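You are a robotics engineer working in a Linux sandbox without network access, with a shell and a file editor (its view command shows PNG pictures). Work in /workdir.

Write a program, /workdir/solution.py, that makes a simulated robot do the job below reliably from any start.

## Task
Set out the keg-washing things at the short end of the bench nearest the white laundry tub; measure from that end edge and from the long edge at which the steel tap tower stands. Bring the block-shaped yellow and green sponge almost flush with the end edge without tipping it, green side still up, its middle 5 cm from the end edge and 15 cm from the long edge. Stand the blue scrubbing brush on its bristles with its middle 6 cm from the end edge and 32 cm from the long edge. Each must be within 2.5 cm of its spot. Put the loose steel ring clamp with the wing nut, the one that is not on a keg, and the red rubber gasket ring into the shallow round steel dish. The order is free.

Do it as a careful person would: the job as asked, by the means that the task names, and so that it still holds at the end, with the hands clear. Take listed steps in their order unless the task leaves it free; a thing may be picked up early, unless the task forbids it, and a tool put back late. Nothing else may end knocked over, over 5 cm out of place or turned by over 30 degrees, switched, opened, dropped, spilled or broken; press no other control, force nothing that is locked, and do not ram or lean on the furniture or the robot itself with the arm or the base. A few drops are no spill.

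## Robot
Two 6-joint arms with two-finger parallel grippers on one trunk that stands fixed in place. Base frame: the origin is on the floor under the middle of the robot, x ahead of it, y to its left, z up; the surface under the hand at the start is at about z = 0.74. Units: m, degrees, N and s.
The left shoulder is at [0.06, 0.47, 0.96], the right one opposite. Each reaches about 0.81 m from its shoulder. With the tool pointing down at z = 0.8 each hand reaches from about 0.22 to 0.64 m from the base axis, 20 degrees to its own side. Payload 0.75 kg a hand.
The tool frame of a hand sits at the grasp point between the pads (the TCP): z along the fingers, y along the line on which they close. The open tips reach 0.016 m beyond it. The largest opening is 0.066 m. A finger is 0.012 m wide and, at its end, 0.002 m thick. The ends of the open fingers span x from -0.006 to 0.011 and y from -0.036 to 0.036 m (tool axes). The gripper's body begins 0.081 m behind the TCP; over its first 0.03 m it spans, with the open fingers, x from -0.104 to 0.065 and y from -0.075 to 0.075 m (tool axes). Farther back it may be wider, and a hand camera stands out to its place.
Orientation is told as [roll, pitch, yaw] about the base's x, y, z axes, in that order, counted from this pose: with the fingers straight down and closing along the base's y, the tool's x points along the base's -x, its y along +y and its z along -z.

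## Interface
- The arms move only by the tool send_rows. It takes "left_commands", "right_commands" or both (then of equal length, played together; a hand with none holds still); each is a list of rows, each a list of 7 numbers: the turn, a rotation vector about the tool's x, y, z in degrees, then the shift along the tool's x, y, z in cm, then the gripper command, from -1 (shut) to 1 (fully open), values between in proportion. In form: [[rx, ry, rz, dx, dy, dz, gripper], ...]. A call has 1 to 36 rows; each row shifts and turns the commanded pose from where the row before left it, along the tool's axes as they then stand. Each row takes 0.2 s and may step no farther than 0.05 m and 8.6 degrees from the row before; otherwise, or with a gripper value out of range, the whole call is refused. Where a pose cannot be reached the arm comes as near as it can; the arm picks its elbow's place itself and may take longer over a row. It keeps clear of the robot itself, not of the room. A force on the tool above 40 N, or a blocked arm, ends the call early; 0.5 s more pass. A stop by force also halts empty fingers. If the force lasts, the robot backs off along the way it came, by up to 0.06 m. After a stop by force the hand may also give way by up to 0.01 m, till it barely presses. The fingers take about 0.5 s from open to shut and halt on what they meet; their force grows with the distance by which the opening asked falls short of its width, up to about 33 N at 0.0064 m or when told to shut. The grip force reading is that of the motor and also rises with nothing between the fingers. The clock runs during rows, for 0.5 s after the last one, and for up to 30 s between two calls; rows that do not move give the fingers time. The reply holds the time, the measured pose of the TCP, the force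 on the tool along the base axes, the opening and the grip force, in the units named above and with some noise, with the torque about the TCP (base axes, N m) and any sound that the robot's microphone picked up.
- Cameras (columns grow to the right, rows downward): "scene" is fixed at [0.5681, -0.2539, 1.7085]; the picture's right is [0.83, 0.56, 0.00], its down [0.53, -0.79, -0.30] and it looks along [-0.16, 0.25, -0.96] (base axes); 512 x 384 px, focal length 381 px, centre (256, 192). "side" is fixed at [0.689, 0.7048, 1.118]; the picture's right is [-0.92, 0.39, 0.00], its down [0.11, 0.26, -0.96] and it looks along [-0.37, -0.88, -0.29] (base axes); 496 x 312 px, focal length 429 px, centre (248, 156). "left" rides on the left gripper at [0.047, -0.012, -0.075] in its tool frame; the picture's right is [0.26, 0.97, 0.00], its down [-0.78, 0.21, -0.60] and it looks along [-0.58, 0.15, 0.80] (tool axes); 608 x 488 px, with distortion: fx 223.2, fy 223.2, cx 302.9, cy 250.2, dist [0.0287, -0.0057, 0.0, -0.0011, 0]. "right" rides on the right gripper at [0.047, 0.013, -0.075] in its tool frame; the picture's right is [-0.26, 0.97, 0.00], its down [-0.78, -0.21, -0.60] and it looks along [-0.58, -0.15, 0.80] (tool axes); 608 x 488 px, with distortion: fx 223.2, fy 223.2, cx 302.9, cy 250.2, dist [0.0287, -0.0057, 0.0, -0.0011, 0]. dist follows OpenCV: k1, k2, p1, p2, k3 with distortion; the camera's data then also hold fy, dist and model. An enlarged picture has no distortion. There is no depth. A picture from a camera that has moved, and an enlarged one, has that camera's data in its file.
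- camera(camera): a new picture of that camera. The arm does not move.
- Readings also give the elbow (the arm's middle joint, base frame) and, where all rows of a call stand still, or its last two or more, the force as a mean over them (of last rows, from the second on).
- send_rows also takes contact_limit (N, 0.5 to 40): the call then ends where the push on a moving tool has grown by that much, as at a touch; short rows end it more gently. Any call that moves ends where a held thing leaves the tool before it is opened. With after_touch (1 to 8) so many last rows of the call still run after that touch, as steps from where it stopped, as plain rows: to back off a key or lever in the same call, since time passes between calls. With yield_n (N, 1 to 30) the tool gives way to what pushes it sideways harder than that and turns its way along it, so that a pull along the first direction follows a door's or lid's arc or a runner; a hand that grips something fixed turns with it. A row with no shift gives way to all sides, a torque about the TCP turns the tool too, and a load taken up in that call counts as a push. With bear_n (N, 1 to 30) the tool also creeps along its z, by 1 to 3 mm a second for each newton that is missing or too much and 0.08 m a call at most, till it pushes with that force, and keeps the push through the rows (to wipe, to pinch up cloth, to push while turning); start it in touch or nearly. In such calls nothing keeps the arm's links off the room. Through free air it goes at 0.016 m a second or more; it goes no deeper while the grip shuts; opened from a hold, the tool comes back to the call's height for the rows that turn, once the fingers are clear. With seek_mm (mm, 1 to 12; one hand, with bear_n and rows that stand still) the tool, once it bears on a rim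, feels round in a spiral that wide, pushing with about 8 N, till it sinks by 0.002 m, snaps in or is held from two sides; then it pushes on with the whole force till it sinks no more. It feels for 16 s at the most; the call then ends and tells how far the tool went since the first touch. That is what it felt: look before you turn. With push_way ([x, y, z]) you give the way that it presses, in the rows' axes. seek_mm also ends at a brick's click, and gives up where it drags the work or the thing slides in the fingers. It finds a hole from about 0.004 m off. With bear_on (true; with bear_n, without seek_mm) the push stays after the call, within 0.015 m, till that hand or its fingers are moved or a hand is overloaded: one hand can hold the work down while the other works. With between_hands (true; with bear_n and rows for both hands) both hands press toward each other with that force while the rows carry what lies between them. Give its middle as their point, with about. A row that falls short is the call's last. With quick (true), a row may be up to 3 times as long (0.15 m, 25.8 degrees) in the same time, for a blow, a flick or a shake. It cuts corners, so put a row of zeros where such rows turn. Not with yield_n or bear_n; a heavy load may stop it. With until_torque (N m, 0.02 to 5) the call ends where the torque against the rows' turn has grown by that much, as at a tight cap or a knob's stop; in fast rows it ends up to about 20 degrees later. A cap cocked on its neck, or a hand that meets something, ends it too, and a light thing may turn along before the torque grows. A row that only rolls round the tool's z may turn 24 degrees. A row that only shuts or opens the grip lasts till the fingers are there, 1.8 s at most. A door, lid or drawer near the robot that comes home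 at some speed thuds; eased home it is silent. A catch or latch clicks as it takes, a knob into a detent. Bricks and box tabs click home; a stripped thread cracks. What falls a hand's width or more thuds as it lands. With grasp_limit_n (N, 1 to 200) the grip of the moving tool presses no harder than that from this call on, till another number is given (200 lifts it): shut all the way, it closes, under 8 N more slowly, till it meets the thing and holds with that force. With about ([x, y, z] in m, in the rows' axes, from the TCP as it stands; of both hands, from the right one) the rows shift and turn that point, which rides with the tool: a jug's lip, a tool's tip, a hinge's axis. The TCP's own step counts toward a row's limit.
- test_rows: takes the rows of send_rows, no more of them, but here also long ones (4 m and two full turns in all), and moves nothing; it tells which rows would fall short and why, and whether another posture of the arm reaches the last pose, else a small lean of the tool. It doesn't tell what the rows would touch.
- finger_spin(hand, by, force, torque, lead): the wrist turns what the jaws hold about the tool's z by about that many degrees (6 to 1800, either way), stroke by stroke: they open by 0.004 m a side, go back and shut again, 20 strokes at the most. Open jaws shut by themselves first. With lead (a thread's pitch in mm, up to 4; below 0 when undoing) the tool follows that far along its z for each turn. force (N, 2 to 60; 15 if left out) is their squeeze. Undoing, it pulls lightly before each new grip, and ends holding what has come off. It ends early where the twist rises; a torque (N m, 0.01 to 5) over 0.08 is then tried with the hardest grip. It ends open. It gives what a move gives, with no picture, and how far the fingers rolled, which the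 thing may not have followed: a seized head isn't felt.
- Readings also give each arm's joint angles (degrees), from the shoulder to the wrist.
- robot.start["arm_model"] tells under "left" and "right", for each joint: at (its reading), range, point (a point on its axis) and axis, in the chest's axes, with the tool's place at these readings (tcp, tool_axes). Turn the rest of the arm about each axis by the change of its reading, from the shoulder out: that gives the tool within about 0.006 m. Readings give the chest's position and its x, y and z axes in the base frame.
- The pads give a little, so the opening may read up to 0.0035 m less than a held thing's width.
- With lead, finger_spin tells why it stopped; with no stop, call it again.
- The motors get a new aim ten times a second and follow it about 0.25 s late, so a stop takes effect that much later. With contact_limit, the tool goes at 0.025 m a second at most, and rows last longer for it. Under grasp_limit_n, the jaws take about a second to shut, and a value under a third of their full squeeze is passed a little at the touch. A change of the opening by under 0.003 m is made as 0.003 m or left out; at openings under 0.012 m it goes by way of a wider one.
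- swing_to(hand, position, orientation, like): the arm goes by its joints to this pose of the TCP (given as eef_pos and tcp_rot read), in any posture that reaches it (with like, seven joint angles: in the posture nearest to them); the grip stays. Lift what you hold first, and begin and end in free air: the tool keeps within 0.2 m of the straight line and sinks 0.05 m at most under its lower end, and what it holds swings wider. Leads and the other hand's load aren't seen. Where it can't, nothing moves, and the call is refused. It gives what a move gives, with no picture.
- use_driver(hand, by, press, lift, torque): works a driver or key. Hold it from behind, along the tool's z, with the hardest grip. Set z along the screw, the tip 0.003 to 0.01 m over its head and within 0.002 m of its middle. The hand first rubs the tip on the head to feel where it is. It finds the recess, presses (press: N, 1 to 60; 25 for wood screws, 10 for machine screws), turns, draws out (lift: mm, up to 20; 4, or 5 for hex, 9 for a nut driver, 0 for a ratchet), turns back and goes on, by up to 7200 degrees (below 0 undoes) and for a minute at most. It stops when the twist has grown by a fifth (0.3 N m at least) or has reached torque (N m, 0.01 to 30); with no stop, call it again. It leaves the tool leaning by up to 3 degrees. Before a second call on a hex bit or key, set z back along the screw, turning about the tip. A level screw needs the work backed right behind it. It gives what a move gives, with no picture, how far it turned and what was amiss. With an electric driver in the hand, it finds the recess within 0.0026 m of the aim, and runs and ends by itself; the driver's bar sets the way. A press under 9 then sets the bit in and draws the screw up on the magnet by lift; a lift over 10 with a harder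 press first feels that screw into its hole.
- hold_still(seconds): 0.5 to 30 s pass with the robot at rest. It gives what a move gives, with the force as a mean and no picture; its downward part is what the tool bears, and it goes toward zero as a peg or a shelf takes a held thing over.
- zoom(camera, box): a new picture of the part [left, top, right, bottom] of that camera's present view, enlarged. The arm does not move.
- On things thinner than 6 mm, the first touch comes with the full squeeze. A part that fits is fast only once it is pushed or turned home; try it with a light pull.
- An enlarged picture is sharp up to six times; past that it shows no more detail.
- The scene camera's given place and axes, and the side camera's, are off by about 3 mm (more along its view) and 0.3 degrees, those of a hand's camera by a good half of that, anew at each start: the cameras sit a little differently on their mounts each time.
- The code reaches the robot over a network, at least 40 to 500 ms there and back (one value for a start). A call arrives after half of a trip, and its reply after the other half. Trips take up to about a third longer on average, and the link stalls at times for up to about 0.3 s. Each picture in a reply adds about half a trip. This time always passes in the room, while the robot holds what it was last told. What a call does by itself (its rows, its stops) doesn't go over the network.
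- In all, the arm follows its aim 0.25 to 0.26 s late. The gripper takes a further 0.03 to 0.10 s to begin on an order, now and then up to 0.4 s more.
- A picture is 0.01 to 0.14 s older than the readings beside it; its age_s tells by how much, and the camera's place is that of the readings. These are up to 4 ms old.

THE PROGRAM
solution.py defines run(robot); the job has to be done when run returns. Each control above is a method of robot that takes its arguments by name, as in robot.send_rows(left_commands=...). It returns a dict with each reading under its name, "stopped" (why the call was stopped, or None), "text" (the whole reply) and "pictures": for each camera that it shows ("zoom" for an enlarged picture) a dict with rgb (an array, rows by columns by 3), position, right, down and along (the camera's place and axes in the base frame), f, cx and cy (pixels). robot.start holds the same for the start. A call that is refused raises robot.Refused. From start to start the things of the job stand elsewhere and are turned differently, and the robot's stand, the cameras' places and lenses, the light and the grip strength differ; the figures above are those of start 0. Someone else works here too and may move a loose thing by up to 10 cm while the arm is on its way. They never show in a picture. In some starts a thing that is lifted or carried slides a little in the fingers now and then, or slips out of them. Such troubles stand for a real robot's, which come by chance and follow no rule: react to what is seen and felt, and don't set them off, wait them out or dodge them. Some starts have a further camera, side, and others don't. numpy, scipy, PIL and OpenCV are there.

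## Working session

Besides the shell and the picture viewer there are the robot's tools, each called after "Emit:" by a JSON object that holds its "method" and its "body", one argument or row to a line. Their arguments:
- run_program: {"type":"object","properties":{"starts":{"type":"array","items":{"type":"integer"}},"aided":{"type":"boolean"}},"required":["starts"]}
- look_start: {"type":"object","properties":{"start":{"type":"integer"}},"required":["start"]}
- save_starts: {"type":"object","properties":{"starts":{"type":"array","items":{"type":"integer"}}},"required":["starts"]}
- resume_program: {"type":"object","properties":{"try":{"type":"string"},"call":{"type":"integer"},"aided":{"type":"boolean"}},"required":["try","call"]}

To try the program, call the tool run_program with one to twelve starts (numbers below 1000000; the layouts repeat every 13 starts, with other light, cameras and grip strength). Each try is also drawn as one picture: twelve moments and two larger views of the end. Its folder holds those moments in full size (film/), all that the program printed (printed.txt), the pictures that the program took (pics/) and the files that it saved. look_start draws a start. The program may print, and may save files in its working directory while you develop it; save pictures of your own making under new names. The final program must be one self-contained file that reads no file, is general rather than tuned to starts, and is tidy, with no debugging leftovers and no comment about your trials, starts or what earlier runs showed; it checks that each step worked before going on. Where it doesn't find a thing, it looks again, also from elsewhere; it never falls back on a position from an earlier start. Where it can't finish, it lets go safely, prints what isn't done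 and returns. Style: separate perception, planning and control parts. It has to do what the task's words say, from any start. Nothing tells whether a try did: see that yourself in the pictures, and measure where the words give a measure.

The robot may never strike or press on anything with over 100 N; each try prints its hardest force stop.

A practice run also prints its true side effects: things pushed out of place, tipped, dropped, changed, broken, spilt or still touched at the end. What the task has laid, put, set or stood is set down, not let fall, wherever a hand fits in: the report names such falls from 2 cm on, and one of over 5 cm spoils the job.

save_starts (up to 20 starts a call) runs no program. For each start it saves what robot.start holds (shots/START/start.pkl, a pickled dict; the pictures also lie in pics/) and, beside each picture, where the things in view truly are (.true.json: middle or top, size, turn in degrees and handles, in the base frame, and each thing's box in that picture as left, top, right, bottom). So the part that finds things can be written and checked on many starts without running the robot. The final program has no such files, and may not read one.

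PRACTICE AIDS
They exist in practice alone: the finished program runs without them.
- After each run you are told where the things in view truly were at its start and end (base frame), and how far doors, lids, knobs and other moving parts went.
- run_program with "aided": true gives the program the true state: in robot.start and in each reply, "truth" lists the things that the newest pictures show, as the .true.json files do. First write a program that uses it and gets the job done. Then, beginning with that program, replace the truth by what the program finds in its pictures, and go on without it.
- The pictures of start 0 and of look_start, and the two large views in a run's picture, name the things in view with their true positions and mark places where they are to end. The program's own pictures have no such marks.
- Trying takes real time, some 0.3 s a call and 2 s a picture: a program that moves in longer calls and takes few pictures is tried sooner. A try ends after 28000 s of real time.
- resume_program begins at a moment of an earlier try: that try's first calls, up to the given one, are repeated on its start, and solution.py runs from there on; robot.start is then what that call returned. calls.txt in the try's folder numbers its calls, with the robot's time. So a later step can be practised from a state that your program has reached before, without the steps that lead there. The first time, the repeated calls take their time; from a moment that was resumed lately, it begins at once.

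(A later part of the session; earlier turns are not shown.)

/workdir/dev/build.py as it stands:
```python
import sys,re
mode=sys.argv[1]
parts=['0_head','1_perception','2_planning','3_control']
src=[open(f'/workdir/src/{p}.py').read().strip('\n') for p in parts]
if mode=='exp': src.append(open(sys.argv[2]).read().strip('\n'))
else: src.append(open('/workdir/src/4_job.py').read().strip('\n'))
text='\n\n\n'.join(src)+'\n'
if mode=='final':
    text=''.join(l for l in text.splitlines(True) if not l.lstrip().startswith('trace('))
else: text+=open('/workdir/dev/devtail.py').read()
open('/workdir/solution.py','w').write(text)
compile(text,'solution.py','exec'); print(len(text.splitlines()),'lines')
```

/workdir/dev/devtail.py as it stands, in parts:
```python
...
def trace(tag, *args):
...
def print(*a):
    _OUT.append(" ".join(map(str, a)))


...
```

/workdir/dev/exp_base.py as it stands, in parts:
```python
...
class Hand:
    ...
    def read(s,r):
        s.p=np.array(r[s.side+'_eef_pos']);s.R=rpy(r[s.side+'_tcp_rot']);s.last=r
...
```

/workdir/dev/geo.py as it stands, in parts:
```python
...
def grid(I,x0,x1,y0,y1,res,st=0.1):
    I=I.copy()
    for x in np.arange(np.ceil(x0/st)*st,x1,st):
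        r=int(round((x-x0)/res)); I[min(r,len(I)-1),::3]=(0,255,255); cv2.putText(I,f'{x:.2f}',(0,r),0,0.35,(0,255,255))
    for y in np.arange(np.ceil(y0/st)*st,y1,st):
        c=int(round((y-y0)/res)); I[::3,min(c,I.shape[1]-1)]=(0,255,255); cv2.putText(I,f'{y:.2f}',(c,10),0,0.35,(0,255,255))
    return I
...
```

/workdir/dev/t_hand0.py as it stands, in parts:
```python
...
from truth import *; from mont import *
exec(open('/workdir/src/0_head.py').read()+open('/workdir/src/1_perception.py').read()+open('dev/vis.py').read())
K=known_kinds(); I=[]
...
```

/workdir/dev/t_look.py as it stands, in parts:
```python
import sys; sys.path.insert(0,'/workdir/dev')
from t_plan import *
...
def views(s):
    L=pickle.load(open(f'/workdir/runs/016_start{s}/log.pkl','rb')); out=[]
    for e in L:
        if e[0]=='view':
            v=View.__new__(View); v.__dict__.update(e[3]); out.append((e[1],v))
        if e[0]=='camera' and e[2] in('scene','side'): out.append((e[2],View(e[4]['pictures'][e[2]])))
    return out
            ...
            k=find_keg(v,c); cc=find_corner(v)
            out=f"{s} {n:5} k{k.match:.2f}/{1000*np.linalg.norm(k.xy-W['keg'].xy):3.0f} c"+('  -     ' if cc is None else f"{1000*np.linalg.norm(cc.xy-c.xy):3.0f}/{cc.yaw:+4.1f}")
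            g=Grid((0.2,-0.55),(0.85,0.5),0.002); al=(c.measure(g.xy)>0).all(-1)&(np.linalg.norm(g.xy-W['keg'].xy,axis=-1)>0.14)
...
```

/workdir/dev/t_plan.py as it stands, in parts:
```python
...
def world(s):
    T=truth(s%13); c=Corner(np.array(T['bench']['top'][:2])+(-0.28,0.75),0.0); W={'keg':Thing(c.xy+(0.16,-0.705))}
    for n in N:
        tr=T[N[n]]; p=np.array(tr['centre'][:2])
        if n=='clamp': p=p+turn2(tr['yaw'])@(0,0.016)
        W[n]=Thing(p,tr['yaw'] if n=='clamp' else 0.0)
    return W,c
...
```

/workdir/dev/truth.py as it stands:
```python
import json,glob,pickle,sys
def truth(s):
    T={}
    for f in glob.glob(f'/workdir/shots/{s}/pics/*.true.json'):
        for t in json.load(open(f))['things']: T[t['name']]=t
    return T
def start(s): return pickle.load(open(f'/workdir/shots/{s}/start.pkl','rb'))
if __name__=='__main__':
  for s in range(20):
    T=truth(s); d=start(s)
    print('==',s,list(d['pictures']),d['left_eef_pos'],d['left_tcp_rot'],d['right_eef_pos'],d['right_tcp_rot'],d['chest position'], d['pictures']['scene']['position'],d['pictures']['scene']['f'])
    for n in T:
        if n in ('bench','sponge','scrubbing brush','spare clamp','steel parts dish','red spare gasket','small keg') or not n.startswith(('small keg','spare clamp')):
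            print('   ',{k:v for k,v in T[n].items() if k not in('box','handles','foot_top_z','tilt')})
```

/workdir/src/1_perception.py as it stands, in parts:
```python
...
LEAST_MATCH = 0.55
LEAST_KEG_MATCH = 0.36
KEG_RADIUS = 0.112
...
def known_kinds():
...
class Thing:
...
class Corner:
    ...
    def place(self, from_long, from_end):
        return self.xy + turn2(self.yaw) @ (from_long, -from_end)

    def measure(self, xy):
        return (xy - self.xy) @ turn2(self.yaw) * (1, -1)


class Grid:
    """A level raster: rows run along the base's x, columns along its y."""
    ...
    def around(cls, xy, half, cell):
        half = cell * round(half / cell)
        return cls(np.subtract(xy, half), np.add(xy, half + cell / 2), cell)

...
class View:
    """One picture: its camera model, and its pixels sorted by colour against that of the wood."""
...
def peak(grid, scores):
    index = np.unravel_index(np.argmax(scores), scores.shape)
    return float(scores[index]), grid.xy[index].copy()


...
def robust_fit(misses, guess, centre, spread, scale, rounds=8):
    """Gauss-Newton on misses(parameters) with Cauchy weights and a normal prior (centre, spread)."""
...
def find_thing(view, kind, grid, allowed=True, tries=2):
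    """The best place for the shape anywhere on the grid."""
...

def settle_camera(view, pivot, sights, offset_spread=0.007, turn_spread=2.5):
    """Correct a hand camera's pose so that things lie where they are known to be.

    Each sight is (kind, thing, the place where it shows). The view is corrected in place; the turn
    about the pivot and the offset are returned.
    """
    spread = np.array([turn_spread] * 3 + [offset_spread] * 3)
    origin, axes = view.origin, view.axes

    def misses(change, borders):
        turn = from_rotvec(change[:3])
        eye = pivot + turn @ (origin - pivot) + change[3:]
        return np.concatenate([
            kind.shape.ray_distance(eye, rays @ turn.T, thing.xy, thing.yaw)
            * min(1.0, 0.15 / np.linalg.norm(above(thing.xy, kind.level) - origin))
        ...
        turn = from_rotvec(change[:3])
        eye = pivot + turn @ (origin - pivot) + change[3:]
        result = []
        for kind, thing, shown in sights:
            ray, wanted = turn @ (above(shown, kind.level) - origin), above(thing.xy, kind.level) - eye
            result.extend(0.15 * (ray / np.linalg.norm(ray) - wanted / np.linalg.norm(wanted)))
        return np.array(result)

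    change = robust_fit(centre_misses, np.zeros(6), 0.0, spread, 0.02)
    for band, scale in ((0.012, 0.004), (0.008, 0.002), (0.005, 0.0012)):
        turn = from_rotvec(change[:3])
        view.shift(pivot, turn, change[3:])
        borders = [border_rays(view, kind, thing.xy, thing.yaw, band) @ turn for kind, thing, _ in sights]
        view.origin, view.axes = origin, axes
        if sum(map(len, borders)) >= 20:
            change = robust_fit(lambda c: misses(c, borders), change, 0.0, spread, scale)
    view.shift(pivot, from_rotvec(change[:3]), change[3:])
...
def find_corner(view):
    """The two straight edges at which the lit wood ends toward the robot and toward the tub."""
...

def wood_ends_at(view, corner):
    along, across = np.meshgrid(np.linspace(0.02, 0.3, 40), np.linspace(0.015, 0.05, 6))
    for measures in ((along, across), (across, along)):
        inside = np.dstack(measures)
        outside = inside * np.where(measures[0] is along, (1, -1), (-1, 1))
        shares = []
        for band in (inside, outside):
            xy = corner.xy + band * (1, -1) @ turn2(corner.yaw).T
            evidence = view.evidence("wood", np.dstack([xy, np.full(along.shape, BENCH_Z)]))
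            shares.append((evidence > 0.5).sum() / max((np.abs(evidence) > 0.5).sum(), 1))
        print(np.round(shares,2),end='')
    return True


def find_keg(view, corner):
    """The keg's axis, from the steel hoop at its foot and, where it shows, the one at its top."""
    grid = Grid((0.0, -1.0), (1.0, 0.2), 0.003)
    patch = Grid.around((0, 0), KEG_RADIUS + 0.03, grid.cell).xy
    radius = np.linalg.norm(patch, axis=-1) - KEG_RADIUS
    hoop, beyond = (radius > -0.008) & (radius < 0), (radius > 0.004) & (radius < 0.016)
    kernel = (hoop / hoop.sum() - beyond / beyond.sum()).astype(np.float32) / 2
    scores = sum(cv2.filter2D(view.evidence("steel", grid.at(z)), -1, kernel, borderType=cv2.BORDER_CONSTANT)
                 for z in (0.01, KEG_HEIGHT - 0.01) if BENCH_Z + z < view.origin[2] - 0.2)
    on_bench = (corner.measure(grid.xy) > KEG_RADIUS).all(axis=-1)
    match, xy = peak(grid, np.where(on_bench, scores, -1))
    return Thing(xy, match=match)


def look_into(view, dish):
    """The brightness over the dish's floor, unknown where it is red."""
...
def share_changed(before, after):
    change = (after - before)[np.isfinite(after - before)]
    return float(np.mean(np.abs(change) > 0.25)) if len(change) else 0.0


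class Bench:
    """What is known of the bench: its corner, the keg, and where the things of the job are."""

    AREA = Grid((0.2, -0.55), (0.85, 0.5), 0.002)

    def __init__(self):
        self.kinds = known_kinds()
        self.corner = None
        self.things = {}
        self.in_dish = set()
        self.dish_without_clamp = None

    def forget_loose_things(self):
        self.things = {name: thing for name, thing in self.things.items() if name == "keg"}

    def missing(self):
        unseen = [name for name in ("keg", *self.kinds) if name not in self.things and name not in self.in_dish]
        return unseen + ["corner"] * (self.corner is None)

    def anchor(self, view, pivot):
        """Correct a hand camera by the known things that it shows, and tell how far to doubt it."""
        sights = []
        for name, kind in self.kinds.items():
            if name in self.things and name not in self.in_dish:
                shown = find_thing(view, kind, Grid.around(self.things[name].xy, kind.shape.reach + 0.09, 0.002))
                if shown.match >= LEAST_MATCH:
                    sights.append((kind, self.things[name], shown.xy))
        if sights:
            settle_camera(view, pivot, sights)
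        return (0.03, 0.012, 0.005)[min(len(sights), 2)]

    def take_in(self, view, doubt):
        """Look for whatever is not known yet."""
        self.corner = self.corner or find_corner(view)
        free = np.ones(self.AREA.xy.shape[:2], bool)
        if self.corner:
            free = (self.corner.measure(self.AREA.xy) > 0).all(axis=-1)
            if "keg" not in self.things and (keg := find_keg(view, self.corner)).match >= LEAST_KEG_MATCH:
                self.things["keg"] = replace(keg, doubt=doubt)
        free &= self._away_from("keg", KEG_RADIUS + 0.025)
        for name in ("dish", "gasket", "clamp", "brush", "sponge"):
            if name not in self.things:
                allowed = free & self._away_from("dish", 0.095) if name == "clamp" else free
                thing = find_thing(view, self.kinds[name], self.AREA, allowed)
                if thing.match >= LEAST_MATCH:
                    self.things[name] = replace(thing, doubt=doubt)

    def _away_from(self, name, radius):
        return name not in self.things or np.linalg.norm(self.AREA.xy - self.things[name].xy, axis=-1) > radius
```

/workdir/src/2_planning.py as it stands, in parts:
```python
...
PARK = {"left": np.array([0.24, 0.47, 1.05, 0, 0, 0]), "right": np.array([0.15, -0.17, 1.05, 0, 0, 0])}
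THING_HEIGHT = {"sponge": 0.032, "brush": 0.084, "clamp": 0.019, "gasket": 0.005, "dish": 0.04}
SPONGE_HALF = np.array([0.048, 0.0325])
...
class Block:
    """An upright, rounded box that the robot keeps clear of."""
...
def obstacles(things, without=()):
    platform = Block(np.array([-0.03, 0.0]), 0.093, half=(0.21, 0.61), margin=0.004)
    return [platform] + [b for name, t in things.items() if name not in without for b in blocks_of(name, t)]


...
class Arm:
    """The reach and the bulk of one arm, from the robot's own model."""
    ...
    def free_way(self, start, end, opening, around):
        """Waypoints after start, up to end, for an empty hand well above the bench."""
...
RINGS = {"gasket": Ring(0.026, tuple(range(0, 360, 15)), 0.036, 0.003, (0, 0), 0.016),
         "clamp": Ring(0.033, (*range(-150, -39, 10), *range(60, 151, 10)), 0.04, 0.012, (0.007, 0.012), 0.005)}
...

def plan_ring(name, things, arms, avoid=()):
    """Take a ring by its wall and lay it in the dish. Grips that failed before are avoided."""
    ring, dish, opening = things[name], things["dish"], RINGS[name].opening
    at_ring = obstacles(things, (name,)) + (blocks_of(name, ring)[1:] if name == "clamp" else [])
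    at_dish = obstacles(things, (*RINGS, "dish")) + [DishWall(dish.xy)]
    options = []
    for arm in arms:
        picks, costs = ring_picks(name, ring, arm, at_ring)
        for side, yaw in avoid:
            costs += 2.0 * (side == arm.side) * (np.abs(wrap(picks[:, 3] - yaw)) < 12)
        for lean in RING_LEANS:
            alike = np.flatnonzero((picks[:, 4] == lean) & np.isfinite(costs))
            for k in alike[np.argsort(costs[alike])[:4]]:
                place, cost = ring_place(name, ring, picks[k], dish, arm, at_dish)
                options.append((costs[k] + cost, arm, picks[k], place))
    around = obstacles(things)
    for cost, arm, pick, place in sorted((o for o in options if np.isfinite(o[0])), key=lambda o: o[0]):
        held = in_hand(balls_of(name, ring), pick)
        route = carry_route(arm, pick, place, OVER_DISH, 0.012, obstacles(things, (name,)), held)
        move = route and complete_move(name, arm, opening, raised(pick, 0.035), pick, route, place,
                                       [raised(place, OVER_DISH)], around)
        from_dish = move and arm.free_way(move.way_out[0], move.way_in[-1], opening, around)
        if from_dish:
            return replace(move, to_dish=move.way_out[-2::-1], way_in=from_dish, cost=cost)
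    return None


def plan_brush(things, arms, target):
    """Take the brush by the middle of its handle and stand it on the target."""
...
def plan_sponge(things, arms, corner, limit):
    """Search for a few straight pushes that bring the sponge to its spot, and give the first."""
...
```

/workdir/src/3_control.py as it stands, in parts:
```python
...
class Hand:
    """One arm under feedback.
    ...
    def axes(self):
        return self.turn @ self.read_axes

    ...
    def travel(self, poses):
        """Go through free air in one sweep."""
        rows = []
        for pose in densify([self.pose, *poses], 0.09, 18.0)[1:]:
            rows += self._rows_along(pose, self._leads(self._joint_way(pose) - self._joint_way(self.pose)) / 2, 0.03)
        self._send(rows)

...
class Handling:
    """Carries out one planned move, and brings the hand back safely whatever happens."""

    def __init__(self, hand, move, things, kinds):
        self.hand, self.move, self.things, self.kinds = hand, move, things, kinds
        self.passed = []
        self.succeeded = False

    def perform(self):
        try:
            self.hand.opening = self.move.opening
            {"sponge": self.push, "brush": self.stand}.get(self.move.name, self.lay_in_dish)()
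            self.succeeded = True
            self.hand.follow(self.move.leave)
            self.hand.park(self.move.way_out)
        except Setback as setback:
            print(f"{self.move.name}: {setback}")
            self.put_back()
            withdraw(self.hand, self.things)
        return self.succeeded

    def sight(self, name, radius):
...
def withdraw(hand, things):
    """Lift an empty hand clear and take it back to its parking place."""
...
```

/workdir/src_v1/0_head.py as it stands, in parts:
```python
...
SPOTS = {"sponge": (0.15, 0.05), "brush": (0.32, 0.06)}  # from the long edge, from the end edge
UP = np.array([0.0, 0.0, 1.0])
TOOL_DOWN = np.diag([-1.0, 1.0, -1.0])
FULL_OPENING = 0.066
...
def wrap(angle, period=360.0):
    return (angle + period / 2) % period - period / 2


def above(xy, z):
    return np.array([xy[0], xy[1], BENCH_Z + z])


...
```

```bash
cd /workdir; python - <<'E'
p='src/1_perception.py'; s=open(p).read()
a=s.index("def wood_ends_at"); b=s.index("def find_keg")
s=s[:a]+'''def wood_ends_at(view, corner):
    """Whether there is little wood to be seen just beyond both edges."""
    strip = np.array(list(product(np.linspace(0.02, 0.3, 40), np.linspace(-0.05, -0.015, 6))))
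    for measures in (strip, strip[:, ::-1]):
        evidence = view.evidence("wood", np.array([[above(corner.place(*m), 0) for m in measures]]))
        if evidence.sum() > 0:
            return False
    return True


'''+s[b:]
s=s.replace("def find_keg(view, corner):","def find_keg(view):").replace("grid = Grid((0.0, -1.0), (1.0, 0.2), 0.003)","grid = Grid((0.1, -0.9), (0.95, 0.2), 0.003)")
s=s.replace("""    on_bench = (corner.measure(grid.xy) > KEG_RADIUS).all(axis=-1)
    match, xy = peak(grid, np.where(on_bench, scores, -1))""","""    match, xy = peak(grid, np.where(grid.xy[..., 0] > PLATFORM_FRONT + KEG_RADIUS + 0.04, scores, -1))""")
s=s.replace("def settle_camera(view, pivot, sights, offset_spread=0.007, turn_spread=2.5):","def settle_camera(view, pivot, sights, roughness=0.02):")
s=s.replace("""    Each sight is (kind, thing, the place where it shows). The view is corrected in place; the turn
    about the pivot and the offset are returned.
    \"\"\"
    spread = np.array([turn_spread] * 3 + [offset_spread] * 3)""","""    Each sight is (kind, thing, the place where it shows, good to that roughness). The view is
    corrected in place; the turn about the pivot and the offset are returned.
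    \"\"\"
    spread = np.array([2.5] * 3 + [0.007] * 3)""")
s=s.replace("robust_fit(centre_misses, np.zeros(6), 0.0, spread, 0.02)","robust_fit(centre_misses, np.zeros(6), 0.0, spread, roughness)")
a=s.index("class Bench:")
s=s[:a]+'''class Bench:
    """What is known of the bench: its corner, the keg, and where the things of the job are."""

    AREA = Grid((PLATFORM_FRONT + 0.02, -0.55), (0.85, 0.5), 0.002)

    def __init__(self):
        self.kinds = known_kinds()
        self.corner = None
        self.things = {}
        self.in_dish = set()
        self.dish_now = {}             # the look of the dish's floor, by viewpoint
        self.dish_without_clamp = {}

    def forget_loose_things(self):
        self.things = {name: thing for name, thing in self.things.items() if name == "keg"}
        self.dish_now = {}

    def missing(self):
        unseen = [name for name in ("keg", *self.kinds) if name not in self.things and name not in self.in_dish]
        return unseen + ["corner"] * (self.corner is None)

    def anchor(self, view, pivot):
        """Correct a hand camera by the known things that it shows, and tell how far to doubt it."""
        sights = []
        for name, kind in self.kinds.items():
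            if name in self.things and name not in self.in_dish:
                shown = find_thing(view, kind, Grid.around(self.things[name].xy, kind.shape.reach + 0.09, 0.002))
                if shown.match >= LEAST_MATCH:
                    sights.append((kind, self.things[name], shown.xy))
        if sights:
            settle_camera(view, pivot, sights, roughness=0.003)
        return (0.02, 0.008, 0.004)[min(len(sights), 2)]

    def take_in(self, viewpoint, view, doubt):
        """Look in a picture for whatever is not known yet."""
        if self.corner is None and view.axes[2] @ UP < -0.5:
            self.corner = find_corner(view)
        if "keg" not in self.things:
            self._note("keg", find_keg(view), LEAST_KEG_MATCH, doubt)
        free = self._away_from("keg", KEG_RADIUS + 0.025)
        if self.corner:
            free &= (self.corner.measure(self.AREA.xy) > 0).all(axis=-1)
        if "dish" not in self.things and self._search("dish", view, free, doubt):
            self.dish_now[viewpoint] = look_into(view, self.things["dish"])
        for name in ("gasket", "clamp", "brush", "sponge"):
            if name not in self.things:
                self._search(name, view, free & self._away_from("dish", 0.095) if name == "clamp" else free, doubt)
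        self._check_dish()

    def _away_from(self, name, radius):
        if name not in self.things:
            return np.ones(self.AREA.xy.shape[:2], bool)
        return np.linalg.norm(self.AREA.xy - self.things[name].xy, axis=-1) > radius

    def _search(self, name, view, allowed, doubt):
        return self._note(name, find_thing(view, self.kinds[name], self.AREA, allowed), LEAST_MATCH, doubt)

    def _note(self, name, thing, least_match, doubt):
        if thing.match >= least_match:
            self.things[name] = replace(thing, doubt=doubt)
        return name in self.things

    def _check_dish(self):
        """Steel on steel has no outline, so the clamp shows in the dish by what it has changed there.

        A gasket that was seen in the dish stays there when the clamp has covered it.
        """
        if "gasket" in self.things and "dish" in self.things:
            inside = np.linalg.norm(self.things["gasket"].xy - self.things["dish"].xy) < 0.055
            (self.in_dish.add if inside else self.in_dish.discard)("gasket")
        if "clamp" in self.things:
            self.in_dish.discard("clamp")
            self.dish_without_clamp.update(self.dish_now)
        elif any(share_changed(self.dish_without_clamp.get(viewpoint, now), now) > 0.15
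                 for viewpoint, now in self.dish_now.items()):
            self.in_dish.add("clamp")
'''
open(p,'w').write(s)
p='src/0_head.py'; s=open(p).read()
s=s.replace("UP = np.array","PLATFORM_FRONT = 0.18   # of the robot's own platform, under its shoulders\nUP = np.array")
open(p,'w').write(s)
p='src/2_planning.py'; s=open(p).read()
s=s.replace("platform = Block(np.array([-0.03, 0.0]), 0.093, half=(0.21, 0.61), margin=0.004)","platform = Block(np.zeros(2), 0.093, half=(PLATFORM_FRONT, 0.61), margin=0.004)")
s=s.replace('''THING_HEIGHT = {''','''LOOKOUTS = [("right", (0.22, -0.14, 1.1, -15, 12, 0)), ("left", (0.27, 0.24, 1.02, 0, 5, 0)),
            ("left", (0.4, 0.1, 1.02, -20, 20, 0)), ("right", (0.42, -0.06, 1.02, 0, 15, 0))]
THING_HEIGHT = {''')
open(p,'w').write(s)
E
cat > src/4_job.py <<'E'
# --------------------------------------------------------------------------------------------------
# The job
# --------------------------------------------------------------------------------------------------

MOST_MOVES = {"gasket": 6, "clamp": 6, "brush": 6, "sponge": 12}   # in the order that is tried first
AIMED_TOLERANCE = 0.013
TOLERANCE = 0.02


class Job:
    """Look, do one move, and look again, until a look shows that nothing is left to do."""

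    def __init__(self, robot):
        self.robot = robot
        self.bench = Bench()
        self.hands = {side: Hand(robot, side) for side in PARK}
        self.arms = [hand.arm for hand in self.hands.values()]
        self.moves = {name: [] for name in MOST_MOVES}

    def views(self):
        """Pictures of the bench, the cheapest first, as (viewpoint, view, doubt)."""
        for camera, doubt in (("scene", 0.0), ("scene", 0.0), ("side", 0.004)):
            if camera in self.robot.start["pictures"]:
                yield camera, View(self.robot.camera(camera=camera)["pictures"][camera]), doubt
        for side, pose in LOOKOUTS:
            seen = look_out(self.hands[side], np.array(pose, float), self.bench.things)
            if seen:
                view, pivot = seen
                yield pose, view, self.bench.anchor(view, pivot)

    def survey(self):
        self.bench.forget_loose_things()
        for viewpoint, view, doubt in self.views():
            self.bench.take_in(viewpoint, view, doubt)
            trace("survey", viewpoint, " ".join(f"{n[0]}={(1000*t.xy).round().astype(int)}/{t.yaw:.0f}/{t.match:.2f}" for n, t in self.bench.things.items()), self.bench.in_dish)
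            if not self.bench.missing():
                return
        print("not found:", ", ".join(self.bench.missing()))

    def is_done(self, name, tolerance):
        if name in RINGS:
            return name in self.bench.in_dish
        thing, corner = self.bench.things.get(name), self.bench.corner
        return bool(thing and corner) and np.linalg.norm(thing.xy - corner.place(*SPOTS[name])) < tolerance

    def plan(self, name):
        things, corner = self.bench.things, self.bench.corner
        if name not in things or ("dish" not in things if name in RINGS else corner is None):
            return None
        if name == "sponge":
            return plan_sponge(things, self.arms, corner, 6.0) or plan_sponge(things, self.arms, corner, np.inf)
        if name == "brush":
            return plan_brush(things, self.arms, Thing(corner.place(*SPOTS[name]), corner.yaw))
        return plan_ring(name, things, self.arms, self.moves[name])

    def next_move(self):
        names = [name for name, most in MOST_MOVES.items()
                 if not self.is_done(name, AIMED_TOLERANCE) and len(self.moves[name]) < most]
        return next(filter(None, map(self.plan, names)), None)

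    def work(self):
        for side, hand in self.hands.items():
            withdraw(hand, {})
        self.survey()
        while move := self.next_move():
            trace("MOVE", move.name, move.arm.side, (1000*move.begin[:2]).round(), move.begin[3:].round(), (1000*move.end[:2]).round(), move.end[3:].round(), round(move.cost, 1))
            self.moves[move.name].append(move)
            Handling(self.hands[move.arm.side], move, self.bench).perform()
            self.survey()

    def report(self):
        left = [name for name in MOST_MOVES if not self.is_done(name, TOLERANCE)]
        print(f"not done: {', '.join(left)}" if left else "all done")


def run(robot):
    job = Job(robot)
    try:
        job.work()
    except Setback as setback:
        print(setback)
    job.report()
E
python - <<'E'
p='/workdir/src/3_control.py'; s=open(p).read()
s=s.replace('''    def __init__(self, hand, move, things, kinds):
        self.hand, self.move, self.things, self.kinds = hand, move, things, kinds
        self.passed = []
        self.succeeded = False
''','''    def __init__(self, hand, move, bench):
        self.hand, self.move, self.things, self.kinds = hand, move, bench.things, bench.kinds
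        self.passed = []
''').replace("            self.succeeded = True\n","").replace("        return self.succeeded\n","")
s+='''

def look_out(hand, pose, things):
    """Take an empty hand to a pose and back. Give its view from there, and where the TCP was."""
    hand.opening = FULL_OPENING
    way = hand.arm.free_way(PARK[hand.side], pose, hand.opening, obstacles(things))
    if way is None:
        return None
    try:
        hand.travel(way)
        return hand.view(), hand.position
    except Setback as setback:
        print(f"looking: {setback}")
        return None
    finally:
        withdraw(hand, things)
'''
open(p,'w').write(s)
p='/workdir/src/2_planning.py'; s=open(p).read()
s=s.replace('''def plan_ring(name, things, arms, avoid=()):
    """Take a ring by its wall and lay it in the dish. Grips that failed before are avoided."""''','''def plan_ring(name, things, arms, tried=()):
    """Take a ring by its wall and lay it in the dish, rather not with the grip of a move already tried."""''')
s=s.replace('''        for side, yaw in avoid:
            costs += 2.0 * (side == arm.side) * (np.abs(wrap(picks[:, 3] - yaw)) < 12)''','''        for move in tried:
            costs += 2.0 * (move.arm is arm) * (np.abs(wrap(picks[:, 3] - move.begin[3])) < 12)''')
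open(p,'w').write(s)
E
cat > dev/t_look2.py <<'E'
import sys; sys.path.insert(0,'/workdir/dev')
from t_look import *
import copy
for s in (38,8,0):
    W,c=world(s); V=views(s)
    for n,v in V[2:]:
        B=Bench(); B.corner=c; B.things={k:replace(W[k]) for k in ('sponge','brush','gasket')}
        v=copy.deepcopy(v); d=B.anchor(v,v.origin+0.08*v.axes[2])
        k=find_keg(v); cc=find_corner(v); B.take_in('x',v,d)
        print(s,n,d,f"k{k.match:.2f}/{1000*np.linalg.norm(k.xy-W['keg'].xy):3.0f} c"+('  -     ' if cc is None else f"{1000*np.linalg.norm(cc.xy-c.xy):3.0f}/{cc.yaw:+4.1f}"),*[f"{m} {B.things[m].match:.2f}/{1000*np.linalg.norm(B.things[m].xy-W[m].xy):.0f}" for m in ('clamp','dish') if m in B.things])
for s in range(0,40):
    W,c=world(s); print(s,end=' ')
    for cam in ('scene','side'):
        v=View(start(s)['pictures'][cam]); k=find_keg(v); print(f"k{k.match:.2f}/{1000*np.linalg.norm(k.xy-W['keg'].xy):3.0f}",end=' ')
        if cam=='scene': cc=find_corner(v); print(cc and round(1000*np.linalg.norm(cc.xy-c.xy)),end=' ')
    print('|',end='\n' if s%4==3 else ' ')
E
python dev/t_look2.py
```

```text
38 left 0.008 k0.14/475 c  -     
38 left 0.004 k0.14/320 c  -      clamp 0.89/3
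38 right 0.004 k0.45/  3 c  -      clamp 0.82/4 dish 0.98/2
38 right 0.004 k0.46/  0 c  -      clamp 0.87/4 dish 0.98/4
38 right 0.004 k0.48/  4 c  -      clamp 0.93/2 dish 1.00/4
8 left 0.004 k0.13/339 c  1/+0.0
8 left 0.004 k0.30/405 c  -      dish 0.57/14
8 right 0.004 k0.45/  3 c  -      clamp 0.94/3
8 right 0.004 k0.42/  3 c  -      clamp 0.92/2 dish 0.98/2
8 right 0.008 k0.42/  6 c  -      clamp 0.91/1
0 left 0.008 k0.14/477 c  1/-0.5
0 left 0.004 k0.24/360 c  -      dish 0.73/3
0 right 0.004 k0.43/  2 c  1/+0.0 clamp 0.94/3 dish 0.89/6
0 right 0.004 k0.48/  2 c  -      clamp 0.93/3 dish 0.99/4
0 right 0.004 k0.39/  5 c  -      clamp 0.94/2 dish 0.94/4
0 k0.85/  3 6 k0.49/ 11 | 1 k0.87/  3 1 k0.69/  3 | 2 k0.81/  6 11 k0.49/  3 | 3 k0.94/ 11 4 k0.38/  6 |
4 k1.27/  9 11 k0.54/ 15 | 5 k0.77/  6 8 k0.56/ 13 | 6 k1.25/  0 5 k0.29/  9 | 7 k0.75/  4 3 k0.57/  8 |
8 k1.12/  6 4 k0.43/  5 | 9 k0.79/  8 12 k0.57/  4 | 10 k1.11/  2 4 k0.51/ 17 | 11 k0.89/  6 2 k0.46/  9 |
12 k0.92/  3 4 k0.27/  9 | 13 k1.00/  4 4 k0.55/  5 | 14 k0.57/ 11 11 k0.61/  3 | 15 k0.44/  3 3 k0.49/  7 |
16 k0.85/  1 4 k0.38/ 14 | 17 k1.23/  7 13 k0.56/  3 | 18 k0.90/  3 7 k0.48/ 11 | 19 k0.93/  4 4 k0.42/  9 |
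20 k0.65/  4 6 k0.53/  7 | 21 k1.07/  5 1 k0.44/  4 | 22 k0.79/  3 2 k0.87/  6 | 23 k0.99/  2 10 k0.34/  6 |
24 k0.79/  3 1 k0.37/344 | 25 k1.23/  3 4 k0.34/ 11 | 26 k0.83/  8 10 k0.36/  6 | 27 k0.73/  7 14 k0.29/  6 |
28 k0.96/  3 2 k0.22/  7 | 29 k0.81/  3 7 k0.23/ 10 | 30 k1.10/  6 12 k0.53/ 11 | 31 k0.85/  7 4 k0.51/  9 |
32 k1.35/  3 3 k0.50/  0 | 33 k0.78/  3 9 k0.52/  3 | 34 k0.97/  8 7 k0.25/  9 | 35 k0.68/  3 3 k0.93/  5 |
36 k0.79/  5 5 k0.54/  3 | 37 k0.72/  7 1 k0.52/  7 | 38 k0.30/354 4 k0.42/  7 | 39 k0.78/  4 4 k0.54/ 17 |
```

```bash
cd /workdir; sed -i 's/LEAST_KEG_MATCH = 0.36/LEAST_KEG_MATCH = 0.38/' src/1_perception.py; cat > dev/t_rand.py <<'E'
import sys; sys.path.insert(0,'/workdir/dev')
from t_plan import *
R={'sponge':0.058,'brush':0.06,'clamp':0.055,'gasket':0.032,'dish':0.076,'keg':0.125}
def rand_world(rng):
    while True:
        _,c=world(int(rng.integers(13))); W={'keg':Thing(c.xy+(0.16,-0.705))}
        for n in N:
            W0,c0=world_cache[int(rng.integers(13))]
            W[n]=Thing(W0[n].xy-c0.xy+c.xy+rng.uniform(-0.02,0.02,2),rng.uniform(-180,180) if n=='clamp' else 0.0)
        ok=all(np.linalg.norm(W[a].xy-W[b].xy)>R[a]+R[b]+0.015 for a in W for b in W if a<b)
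        ok&=all(min(np.linalg.norm(W[n].xy-(0.06,s*0.47)) for s in(-1,1))<0.685 and c.measure(W[n].xy)[0]>0.035 for n in N)
        if ok: return W,c
world_cache=[world(s) for s in range(13)]
if __name__=='__main__':
  arms=[Arm(x,start(0)) for x in ('left','right')]
  for seed in range(int(sys.argv[1]),int(sys.argv[2])):
    rng=np.random.default_rng(seed); W,c=rand_world(rng); out=[]; W0=dict(W)
    for n in ('gasket','clamp'):
        m=plan_ring(n,W,arms); out.append(m.cost if m else np.inf)
        if m: del W[n]
    t=Thing(c.place(*SPOTS['brush']),0.0); m=plan_brush(W,arms,t); out.append(m.cost if m else np.inf); W['brush']=t
    m=plan_sponge(W,arms,c,6.0) or plan_sponge(W,arms,c,np.inf); out.append(m.cost if m else np.inf)
    print(seed,np.round(out,1),'' if max(out)<14 else ' '.join(f"{n[0]}={(1000*t.xy).round().astype(int)}"+(f"/{t.yaw:.0f}" if n=='clamp' else '') for n,t in W0.items()),flush=True)
E
(OMP_NUM_THREADS=1 python dev/t_rand.py 0 45 > /tmp/r1.txt & OMP_NUM_THREADS=1 python dev/t_rand.py 45 90 > /tmp/r2.txt; wait); cat /tmp/r1.txt /tmp/r2.txt | wc -l; cat /tmp/r1.txt /tmp/r2.txt | grep "k="
```

```text
90
15 [ 7.6 16.1  2.6  0.9] k=[ 430 -370] s=[328 185] b=[599 133] c=[ 351 -172]/99 g=[337  33] d=[597 -76]
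37 [ 7.3 15.4  4.3  2.8] k=[ 430 -420] s=[374  40] b=[602  92] c=[ 356 -230]/87 g=[316 -62] d=[ 635 -117]
60 [23.  24.1  2.3  0. ] k=[ 430 -320] s=[386 267] b=[630 200] c=[ 334 -148]/-152 g=[388 -11] d=[ 591 -108]
65 [18.9 29.3  2.5  0.6] k=[ 430 -320] s=[376 263] b=[643 219] c=[331 -82]/-121 g=[358  46] d=[ 583 -122]
68 [11.3 14.6  5.5  1.3] k=[ 430 -370] s=[343 228] b=[613 106] c=[350 -95]/23 g=[352  12] d=[ 612 -105]
69 [21.2  inf  2.5  0. ] k=[ 430 -320] s=[397 266] b=[636 207] c=[ 311 -160]/145 g=[317 135] d=[594 -96]
71 [18.4 20.1  3.1  4.2] k=[ 430 -370] s=[455  68] b=[629 163] c=[424 -66]/8 g=[343  49] d=[ 632 -115]
73 [ 7.9 16.9  4.6  0. ] k=[ 430 -370] s=[375 225] b=[591  89] c=[ 420 -162]/124 g=[317  23] d=[ 593 -127]
78 [17.7 19.9  0.5  1.5] k=[ 430 -320] s=[333 247] b=[595 224] c=[318 -38]/0 g=[431 -33] d=[ 588 -107]
84 [14.3 15.6  0.6  1.1] k=[ 430 -370] s=[351 227] b=[546 130] c=[ 403 -176]/-12 g=[338  59] d=[ 622 -103]
88 [10.9 14.6  1.3  1.5] k=[ 430 -320] s=[335 246] b=[617 200] c=[ 381 -120]/-178 g=[313  66] d=[575 -40]
```

```bash
cd /workdir; python dev/build.py dev
```

```text
1567 lines
```

Emit:
{"method": "run_program", "body": {
  "starts": [114,116,112,108]
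}}

```text
start 114: the program ran to its end; ended at 298 s after 186 calls; force stops 0; side effects: none; picture: runs/017_start114/film.png
truly, at the start (base frame, m): sponge middle [0.304, 0.195, 0.756]; bench top [0.55, -0.415, 0.74], turned 90.0 degrees; scrubbing brush middle [0.58, 0.167, 0.782], turned -180.0 degrees; spare clamp middle [0.327, -0.188, 0.749], turned -174.0 degrees; steel parts dish middle [0.599, -0.059, 0.76], turned 127.0 degrees; red spare gasket middle [0.348, 0.041, 0.742], turned -8.0 degrees; spare clamp jaw middle [0.334, -0.226, 0.749], turned to -0.1 degrees (shut 0.0, open 115.0); spare clamp swing bolt middle [0.286, -0.214, 0.75], turned to 0.1 degrees (shut 0.0, open 95.0); spare clamp wing nut middle [0.29, -0.245, 0.75], turned to 46.0 degrees (shut 0.0, open 2520.0); small keg clamp jaw middle [0.433, -0.349, 1.057], turned to -0.2 degrees (shut 0.0, open 115.0); small keg clamp wing nut middle [0.481, -0.341, 1.057], turned to 4.7 degrees (shut 0.0, open 2520.0); small keg cap middle [0.43, -0.371, 0.983], turned 90.0 degrees; small keg gas post middle [0.416, -0.362, 1.081], turned to 0.0 degrees (shut 0.0, open 180.0); small keg middle [0.43, -0.37, 0.898], turned 90.0 degrees; small keg clamp swing bolt middle [0.476, -0.372, 1.057], turned to 0.1 degrees (shut 0.0, open 95.0); small keg clamp middle [0.43, -0.387, 1.057], turned -8.0 degrees
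truly, at the end (base frame, m): sponge middle [0.422, 0.285, 0.756]; bench top [0.55, -0.415, 0.74], turned 90.0 degrees; scrubbing brush middle [0.593, 0.275, 0.782], turned -180.0 degrees; spare clamp middle [0.561, -0.041, 0.754], turned -128.0 degrees; steel parts dish middle [0.584, -0.063, 0.76], turned 131.0 degrees; red spare gasket middle [0.569, -0.07, 0.744], turned 6.0 degrees; small keg gas post middle [0.416, -0.362, 1.081], turned to 0.0 degrees (shut 0.0, open 180.0); small keg clamp jaw middle [0.433, -0.349, 1.057], turned to -0.2 degrees (shut 0.0, open 115.0); small keg cap middle [0.43, -0.371, 0.983], turned 90.0 degrees; small keg clamp middle [0.43, -0.387, 1.057], turned -8.0 degrees; small keg clamp wing nut middle [0.481, -0.341, 1.057], turned to 4.7 degrees (shut 0.0, open 2520.0); small keg clamp swing bolt middle [0.476, -0.372, 1.057], turned to 0.1 degrees (shut 0.0, open 95.0); small keg middle [0.43, -0.37, 0.898], turned 90.0 degrees; small keg beer post middle [0.455, -0.398, 1.194], turned to 0.0 degrees (shut 0.0, open 180.0)
truly, parts that move: spare clamp jaw turns from 0 (shut) to 115 (open) degrees: -0.1 at the start, -0.1 to -0 on the way, -0 at the end; spare clamp swing bolt turns from 0 (shut) to 95 (open) degrees: 0.1 at the start, -0 to 0.1 on the way, -0 at the end; spare clamp wing nut turns from 0 (shut) to 2520 (open) degrees: 46 at the start, 46 to 47.2 on the way, 47.2 at the end; small keg clamp jaw turns from 0 (shut) to 115 (open) degrees: -0.2 at the start, -0.2 to -0.2 on the way, -0.2 at the end; small keg clamp wing nut turns from 0 (shut) to 2520 (open) degrees: 4.7 at the start, 4.7 to 4.7 on the way, 4.7 at the end; small keg gas post turns from 0 (shut) to 180 (open) degrees: 0 at the start, 0 to 0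 on the way, 0 at the end; small keg clamp swing bolt turns from 0 (shut) to 95 (open) degrees: 0.1 at the start, 0.1 to 0.1 on the way, 0.1 at the end; dial turns from 0 (shut) to 355 (open) degrees: 0 at the start, 0 to 0 on the way, 0 at the end
all done

start 116: the program ran to its end; ended at 284 s after 183 calls; force stops 0; side effects: none; picture: runs/017_start116/film.png
truly, at the start (base frame, m): sponge middle [0.345, 0.092, 0.756]; scrubbing brush middle [0.602, 0.058, 0.782], turned -180.0 degrees; spare clamp middle [0.4, -0.184, 0.749], turned -158.0 degrees; steel parts dish middle [0.625, -0.148, 0.76], turned -87.0 degrees; red spare gasket middle [0.445, -0.046, 0.742], turned 140.0 degrees; small keg clamp jaw middle [0.433, -0.399, 1.057], turned to -0.2 degrees (shut 0.0, open 115.0); spare clamp swing bolt middle [0.368, -0.221, 0.75], turned to 0.1 degrees (shut 0.0, open 95.0); spare clamp jaw middle [0.417, -0.218, 0.749], turned to -0.1 degrees (shut 0.0, open 115.0); small keg cap middle [0.43, -0.421, 0.983], turned 90.0 degrees; spare clamp wing nut middle [0.38, -0.249, 0.75], turned to 46.0 degrees (shut 0.0, open 2520.0); small keg clamp middle [0.43, -0.437, 1.057], turned -8.0 degrees; small keg middle [0.43, -0.42, 0.898], turned 90.0 degrees
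truly, at the end (base frame, m): sponge middle [0.422, 0.231, 0.756]; scrubbing brush middle [0.596, 0.217, 0.782], turned 179.0 degrees; spare clamp middle [0.603, -0.113, 0.756], turned -137.0 degrees; steel parts dish middle [0.622, -0.137, 0.76], turned -91.0 degrees; red spare gasket middle [0.603, -0.127, 0.744], turned 135.0 degrees; small keg clamp jaw middle [0.433, -0.399, 1.057], turned to -0.2 degrees (shut 0.0, open 115.0); small keg cap middle [0.43, -0.421, 0.983], turned 90.0 degrees; small keg clamp middle [0.43, -0.437, 1.057], turned -8.0 degrees; small keg middle [0.43, -0.42, 0.898], turned 90.0 degrees
truly, parts that move: small keg clamp jaw turns from 0 (shut) to 115 (open) degrees: -0.2 at the start, -0.2 to -0.2 on the way, -0.2 at the end; spare clamp swing bolt turns from 0 (shut) to 95 (open) degrees: 0.1 at the start, -0 to 0.1 on the way, -0 at the end; spare clamp jaw turns from 0 (shut) to 115 (open) degrees: -0.1 at the start, -0.1 to -0 on the way, -0 at the end; spare clamp wing nut turns from 0 (shut) to 2520 (open) degrees: 46 at the start, 46 to 47.1 on the way, 47.1 at the end; dial turns from 0 (shut) to 355 (open) degrees: 0 at the start, 0 to 0 on the way, 0 at the end; spare clamp washer slides from 0 (shut) to 10 (open) mm: 0.2 at the start, 0.2 to 0.2 on the way, 0.2 at the end; kitchen scale tare button slides from 0 (shut) to 2 (open) mm: -0 at the start, -0 to -0 on the way, -0 at the end
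all done

start 112: the program ran to its end; ended at 340 s after 214 calls; force stops 1, the hardest at 44 N; side effects: none; picture: runs/017_start112/film.png
truly, at the start (base frame, m): sponge middle [0.341, 0.281, 0.756]; bench top [0.55, -0.365, 0.74], turned 90.0 degrees; scrubbing brush middle [0.618, 0.172, 0.782], turned -180.0 degrees; spare clamp middle [0.334, -0.146, 0.749], turned 168.0 degrees; steel parts dish middle [0.556, 0.034, 0.76], turned 180.0 degrees; red spare gasket middle [0.398, 0.009, 0.742], turned 126.0 degrees; spare clamp swing bolt middle [0.287, -0.158, 0.75], turned to 0.1 degrees (shut 0.0, open 95.0); spare clamp jaw middle [0.329, -0.183, 0.749], turned to -0.1 degrees (shut 0.0, open 115.0); spare clamp wing nut middle [0.281, -0.188, 0.75], turned to 46.1 degrees (shut 0.0, open 2520.0); small keg clamp jaw middle [0.433, -0.299, 1.057], turned to -0.2 degrees (shut 0.0, open 115.0); small keg clamp wing nut middle [0.481, -0.291, 1.057], turned to 4.7 degrees (shut 0.0, open 2520.0); small keg cap middle [0.43, -0.321, 0.983], turned 90.0 degrees; small keg gas post middle [0.416, -0.312, 1.081], turned to 0.0 degrees (shut 0.0, open 180.0); small keg middle [0.43, -0.32, 0.898], turned 90.0 degrees; small keg clamp swing bolt middle [0.476, -0.322, 1.057], turned to 0.1 degrees (shut 0.0, open 95.0); small keg clamp middle [0.43, -0.337, 1.057], turned -8.0 degrees
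truly, at the end (base frame, m): sponge middle [0.425, 0.333, 0.756]; bench top [0.55, -0.365, 0.74], turned 90.0 degrees; scrubbing brush middle [0.599, 0.322, 0.782], turned -179.0 degrees; spare clamp middle [0.552, 0.054, 0.762], turned -156.0 degrees; steel parts dish middle [0.564, 0.045, 0.76], turned -180.0 degrees; red spare gasket middle [0.563, 0.065, 0.744], turned 114.0 degrees; small keg gas post middle [0.416, -0.312, 1.081], turned to 0.0 degrees (shut 0.0, open 180.0); small keg clamp jaw middle [0.433, -0.299, 1.057], turned to -0.2 degrees (shut 0.0, open 115.0); small keg clamp middle [0.43, -0.337, 1.057], turned -8.0 degrees; small keg cap middle [0.43, -0.321, 0.983], turned 90.0 degrees; small keg clamp wing nut middle [0.481, -0.291, 1.057], turned to 4.7 degrees (shut 0.0, open 2520.0); small keg clamp swing bolt middle [0.476, -0.322, 1.057], turned to 0.1 degrees (shut 0.0, open 95.0); small keg middle [0.43, -0.32, 0.898], turned 90.0 degrees; small keg beer post middle [0.455, -0.348, 1.194], turned to 0.0 degrees (shut 0.0, open 180.0)
truly, parts that move: spare clamp swing bolt turns from 0 (shut) to 95 (open) degrees: 0.1 at the start, -0 to 0.1 on the way, -0 at the end; spare clamp jaw turns from 0 (shut) to 115 (open) degrees: -0.1 at the start, -0.1 to -0 on the way, -0 at the end; spare clamp wing nut turns from 0 (shut) to 2520 (open) degrees: 46.1 at the start, 46.1 to 47.1 on the way, 47.1 at the end; small keg clamp jaw turns from 0 (shut) to 115 (open) degrees: -0.2 at the start, -0.2 to -0.2 on the way, -0.2 at the end; small keg clamp wing nut turns from 0 (shut) to 2520 (open) degrees: 4.7 at the start, 4.7 to 4.7 on the way, 4.7 at the end; small keg gas post turns from 0 (shut) to 180 (open) degrees: 0 at the start, 0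 to 0 on the way, 0 at the end; small keg clamp swing bolt turns from 0 (shut) to 95 (open) degrees: 0.1 at the start, 0.1 to 0.1 on the way, 0.1 at the end; spare clamp washer slides from 0 (shut) to 10 (open) mm: 0.2 at the start, 0.2 to 0.2 on the way, 0.2 at the end
brush: the brush is not where it was | sponge: stopped in row 5 (left hand): the force on the tool passed its | all done

start 108: the program ran to its end; ended at 270 s after 182 calls; force stops 0; side effects: none; picture: runs/017_start108/film.png
truly, at the start (base frame, m): sponge middle [0.362, 0.158, 0.756]; bench top [0.55, -0.465, 0.74], turned 90.0 degrees; scrubbing brush middle [0.59, 0.073, 0.782], turned -180.0 degrees; spare clamp middle [0.356, -0.257, 0.749], turned 8.0 degrees; steel parts dish middle [0.614, -0.17, 0.76], turned 167.0 degrees; red spare gasket middle [0.36, -0.052, 0.742], turned -127.0 degrees; small keg clamp jaw middle [0.433, -0.399, 1.057], turned to -0.2 degrees (shut 0.0, open 115.0); small keg gas post middle [0.416, -0.412, 1.081], turned to 0.0 degrees (shut 0.0, open 180.0); small keg clamp wing nut middle [0.481, -0.391, 1.057], turned to 4.8 degrees (shut 0.0, open 2520.0); spare clamp jaw middle [0.348, -0.22, 0.749], turned to -0.1 degrees (shut 0.0, open 115.0); small keg cap middle [0.43, -0.421, 0.983], turned 90.0 degrees; spare clamp wing nut middle [0.392, -0.2, 0.75], turned to 45.8 degrees (shut 0.0, open 2520.0); small keg clamp middle [0.43, -0.437, 1.057], turned -8.0 degrees; spare clamp swing bolt middle [0.396, -0.23, 0.75], turned to 0.1 degrees (shut 0.0, open 95.0); small keg beer post middle [0.455, -0.448, 1.194], turned to 0.0 degrees (shut 0.0, open 180.0); small keg middle [0.43, -0.42, 0.898], turned 90.0 degrees
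truly, at the end (base frame, m): sponge middle [0.419, 0.231, 0.756]; bench top [0.55, -0.465, 0.74], turned 90.0 degrees; scrubbing brush middle [0.597, 0.224, 0.782], turned 180.0 degrees; spare clamp middle [0.595, -0.197, 0.755], turned -6.0 degrees; steel parts dish middle [0.603, -0.169, 0.76], turned 167.0 degrees; red spare gasket middle [0.585, -0.174, 0.744], turned -128.0 degrees; small keg gas post middle [0.416, -0.412, 1.081], turned to 0.0 degrees (shut 0.0, open 180.0); small keg clamp jaw middle [0.433, -0.399, 1.057], turned to -0.2 degrees (shut 0.0, open 115.0); small keg cap middle [0.43, -0.421, 0.983], turned 90.0 degrees; small keg clamp middle [0.43, -0.437, 1.057], turned -8.0 degrees; small keg clamp wing nut middle [0.481, -0.391, 1.057], turned to 4.8 degrees (shut 0.0, open 2520.0); small keg middle [0.43, -0.42, 0.898], turned 90.0 degrees; small keg beer post middle [0.455, -0.448, 1.194], turned to 0.0 degrees (shut 0.0, open 180.0)
truly, parts that move: small keg clamp jaw turns from 0 (shut) to 115 (open) degrees: -0.2 at the start, -0.2 to -0.2 on the way, -0.2 at the end; small keg gas post turns from 0 (shut) to 180 (open) degrees: 0 at the start, 0 to 0 on the way, 0 at the end; small keg clamp wing nut turns from 0 (shut) to 2520 (open) degrees: 4.8 at the start, 4.8 to 4.8 on the way, 4.8 at the end; spare clamp jaw turns from 0 (shut) to 115 (open) degrees: -0.1 at the start, -0.1 to -0 on the way, -0 at the end; spare clamp wing nut turns from 0 (shut) to 2520 (open) degrees: 45.8 at the start, 45.8 to 46.9 on the way, 46.9 at the end; spare clamp swing bolt turns from 0 (shut) to 95 (open) degrees: 0.1 at the start, -0 to 0.1 on the way, -0 at the end; small keg beer post turns from 0 (shut) to 180 (open) degrees: 0 at the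 start, 0 to 0 on the way, 0 at the end; spare clamp washer slides from 0 (shut) to 10 (open) mm: 0.2 at the start, 0.2 to 0.2 on the way, 0.2 at the end
all done
```

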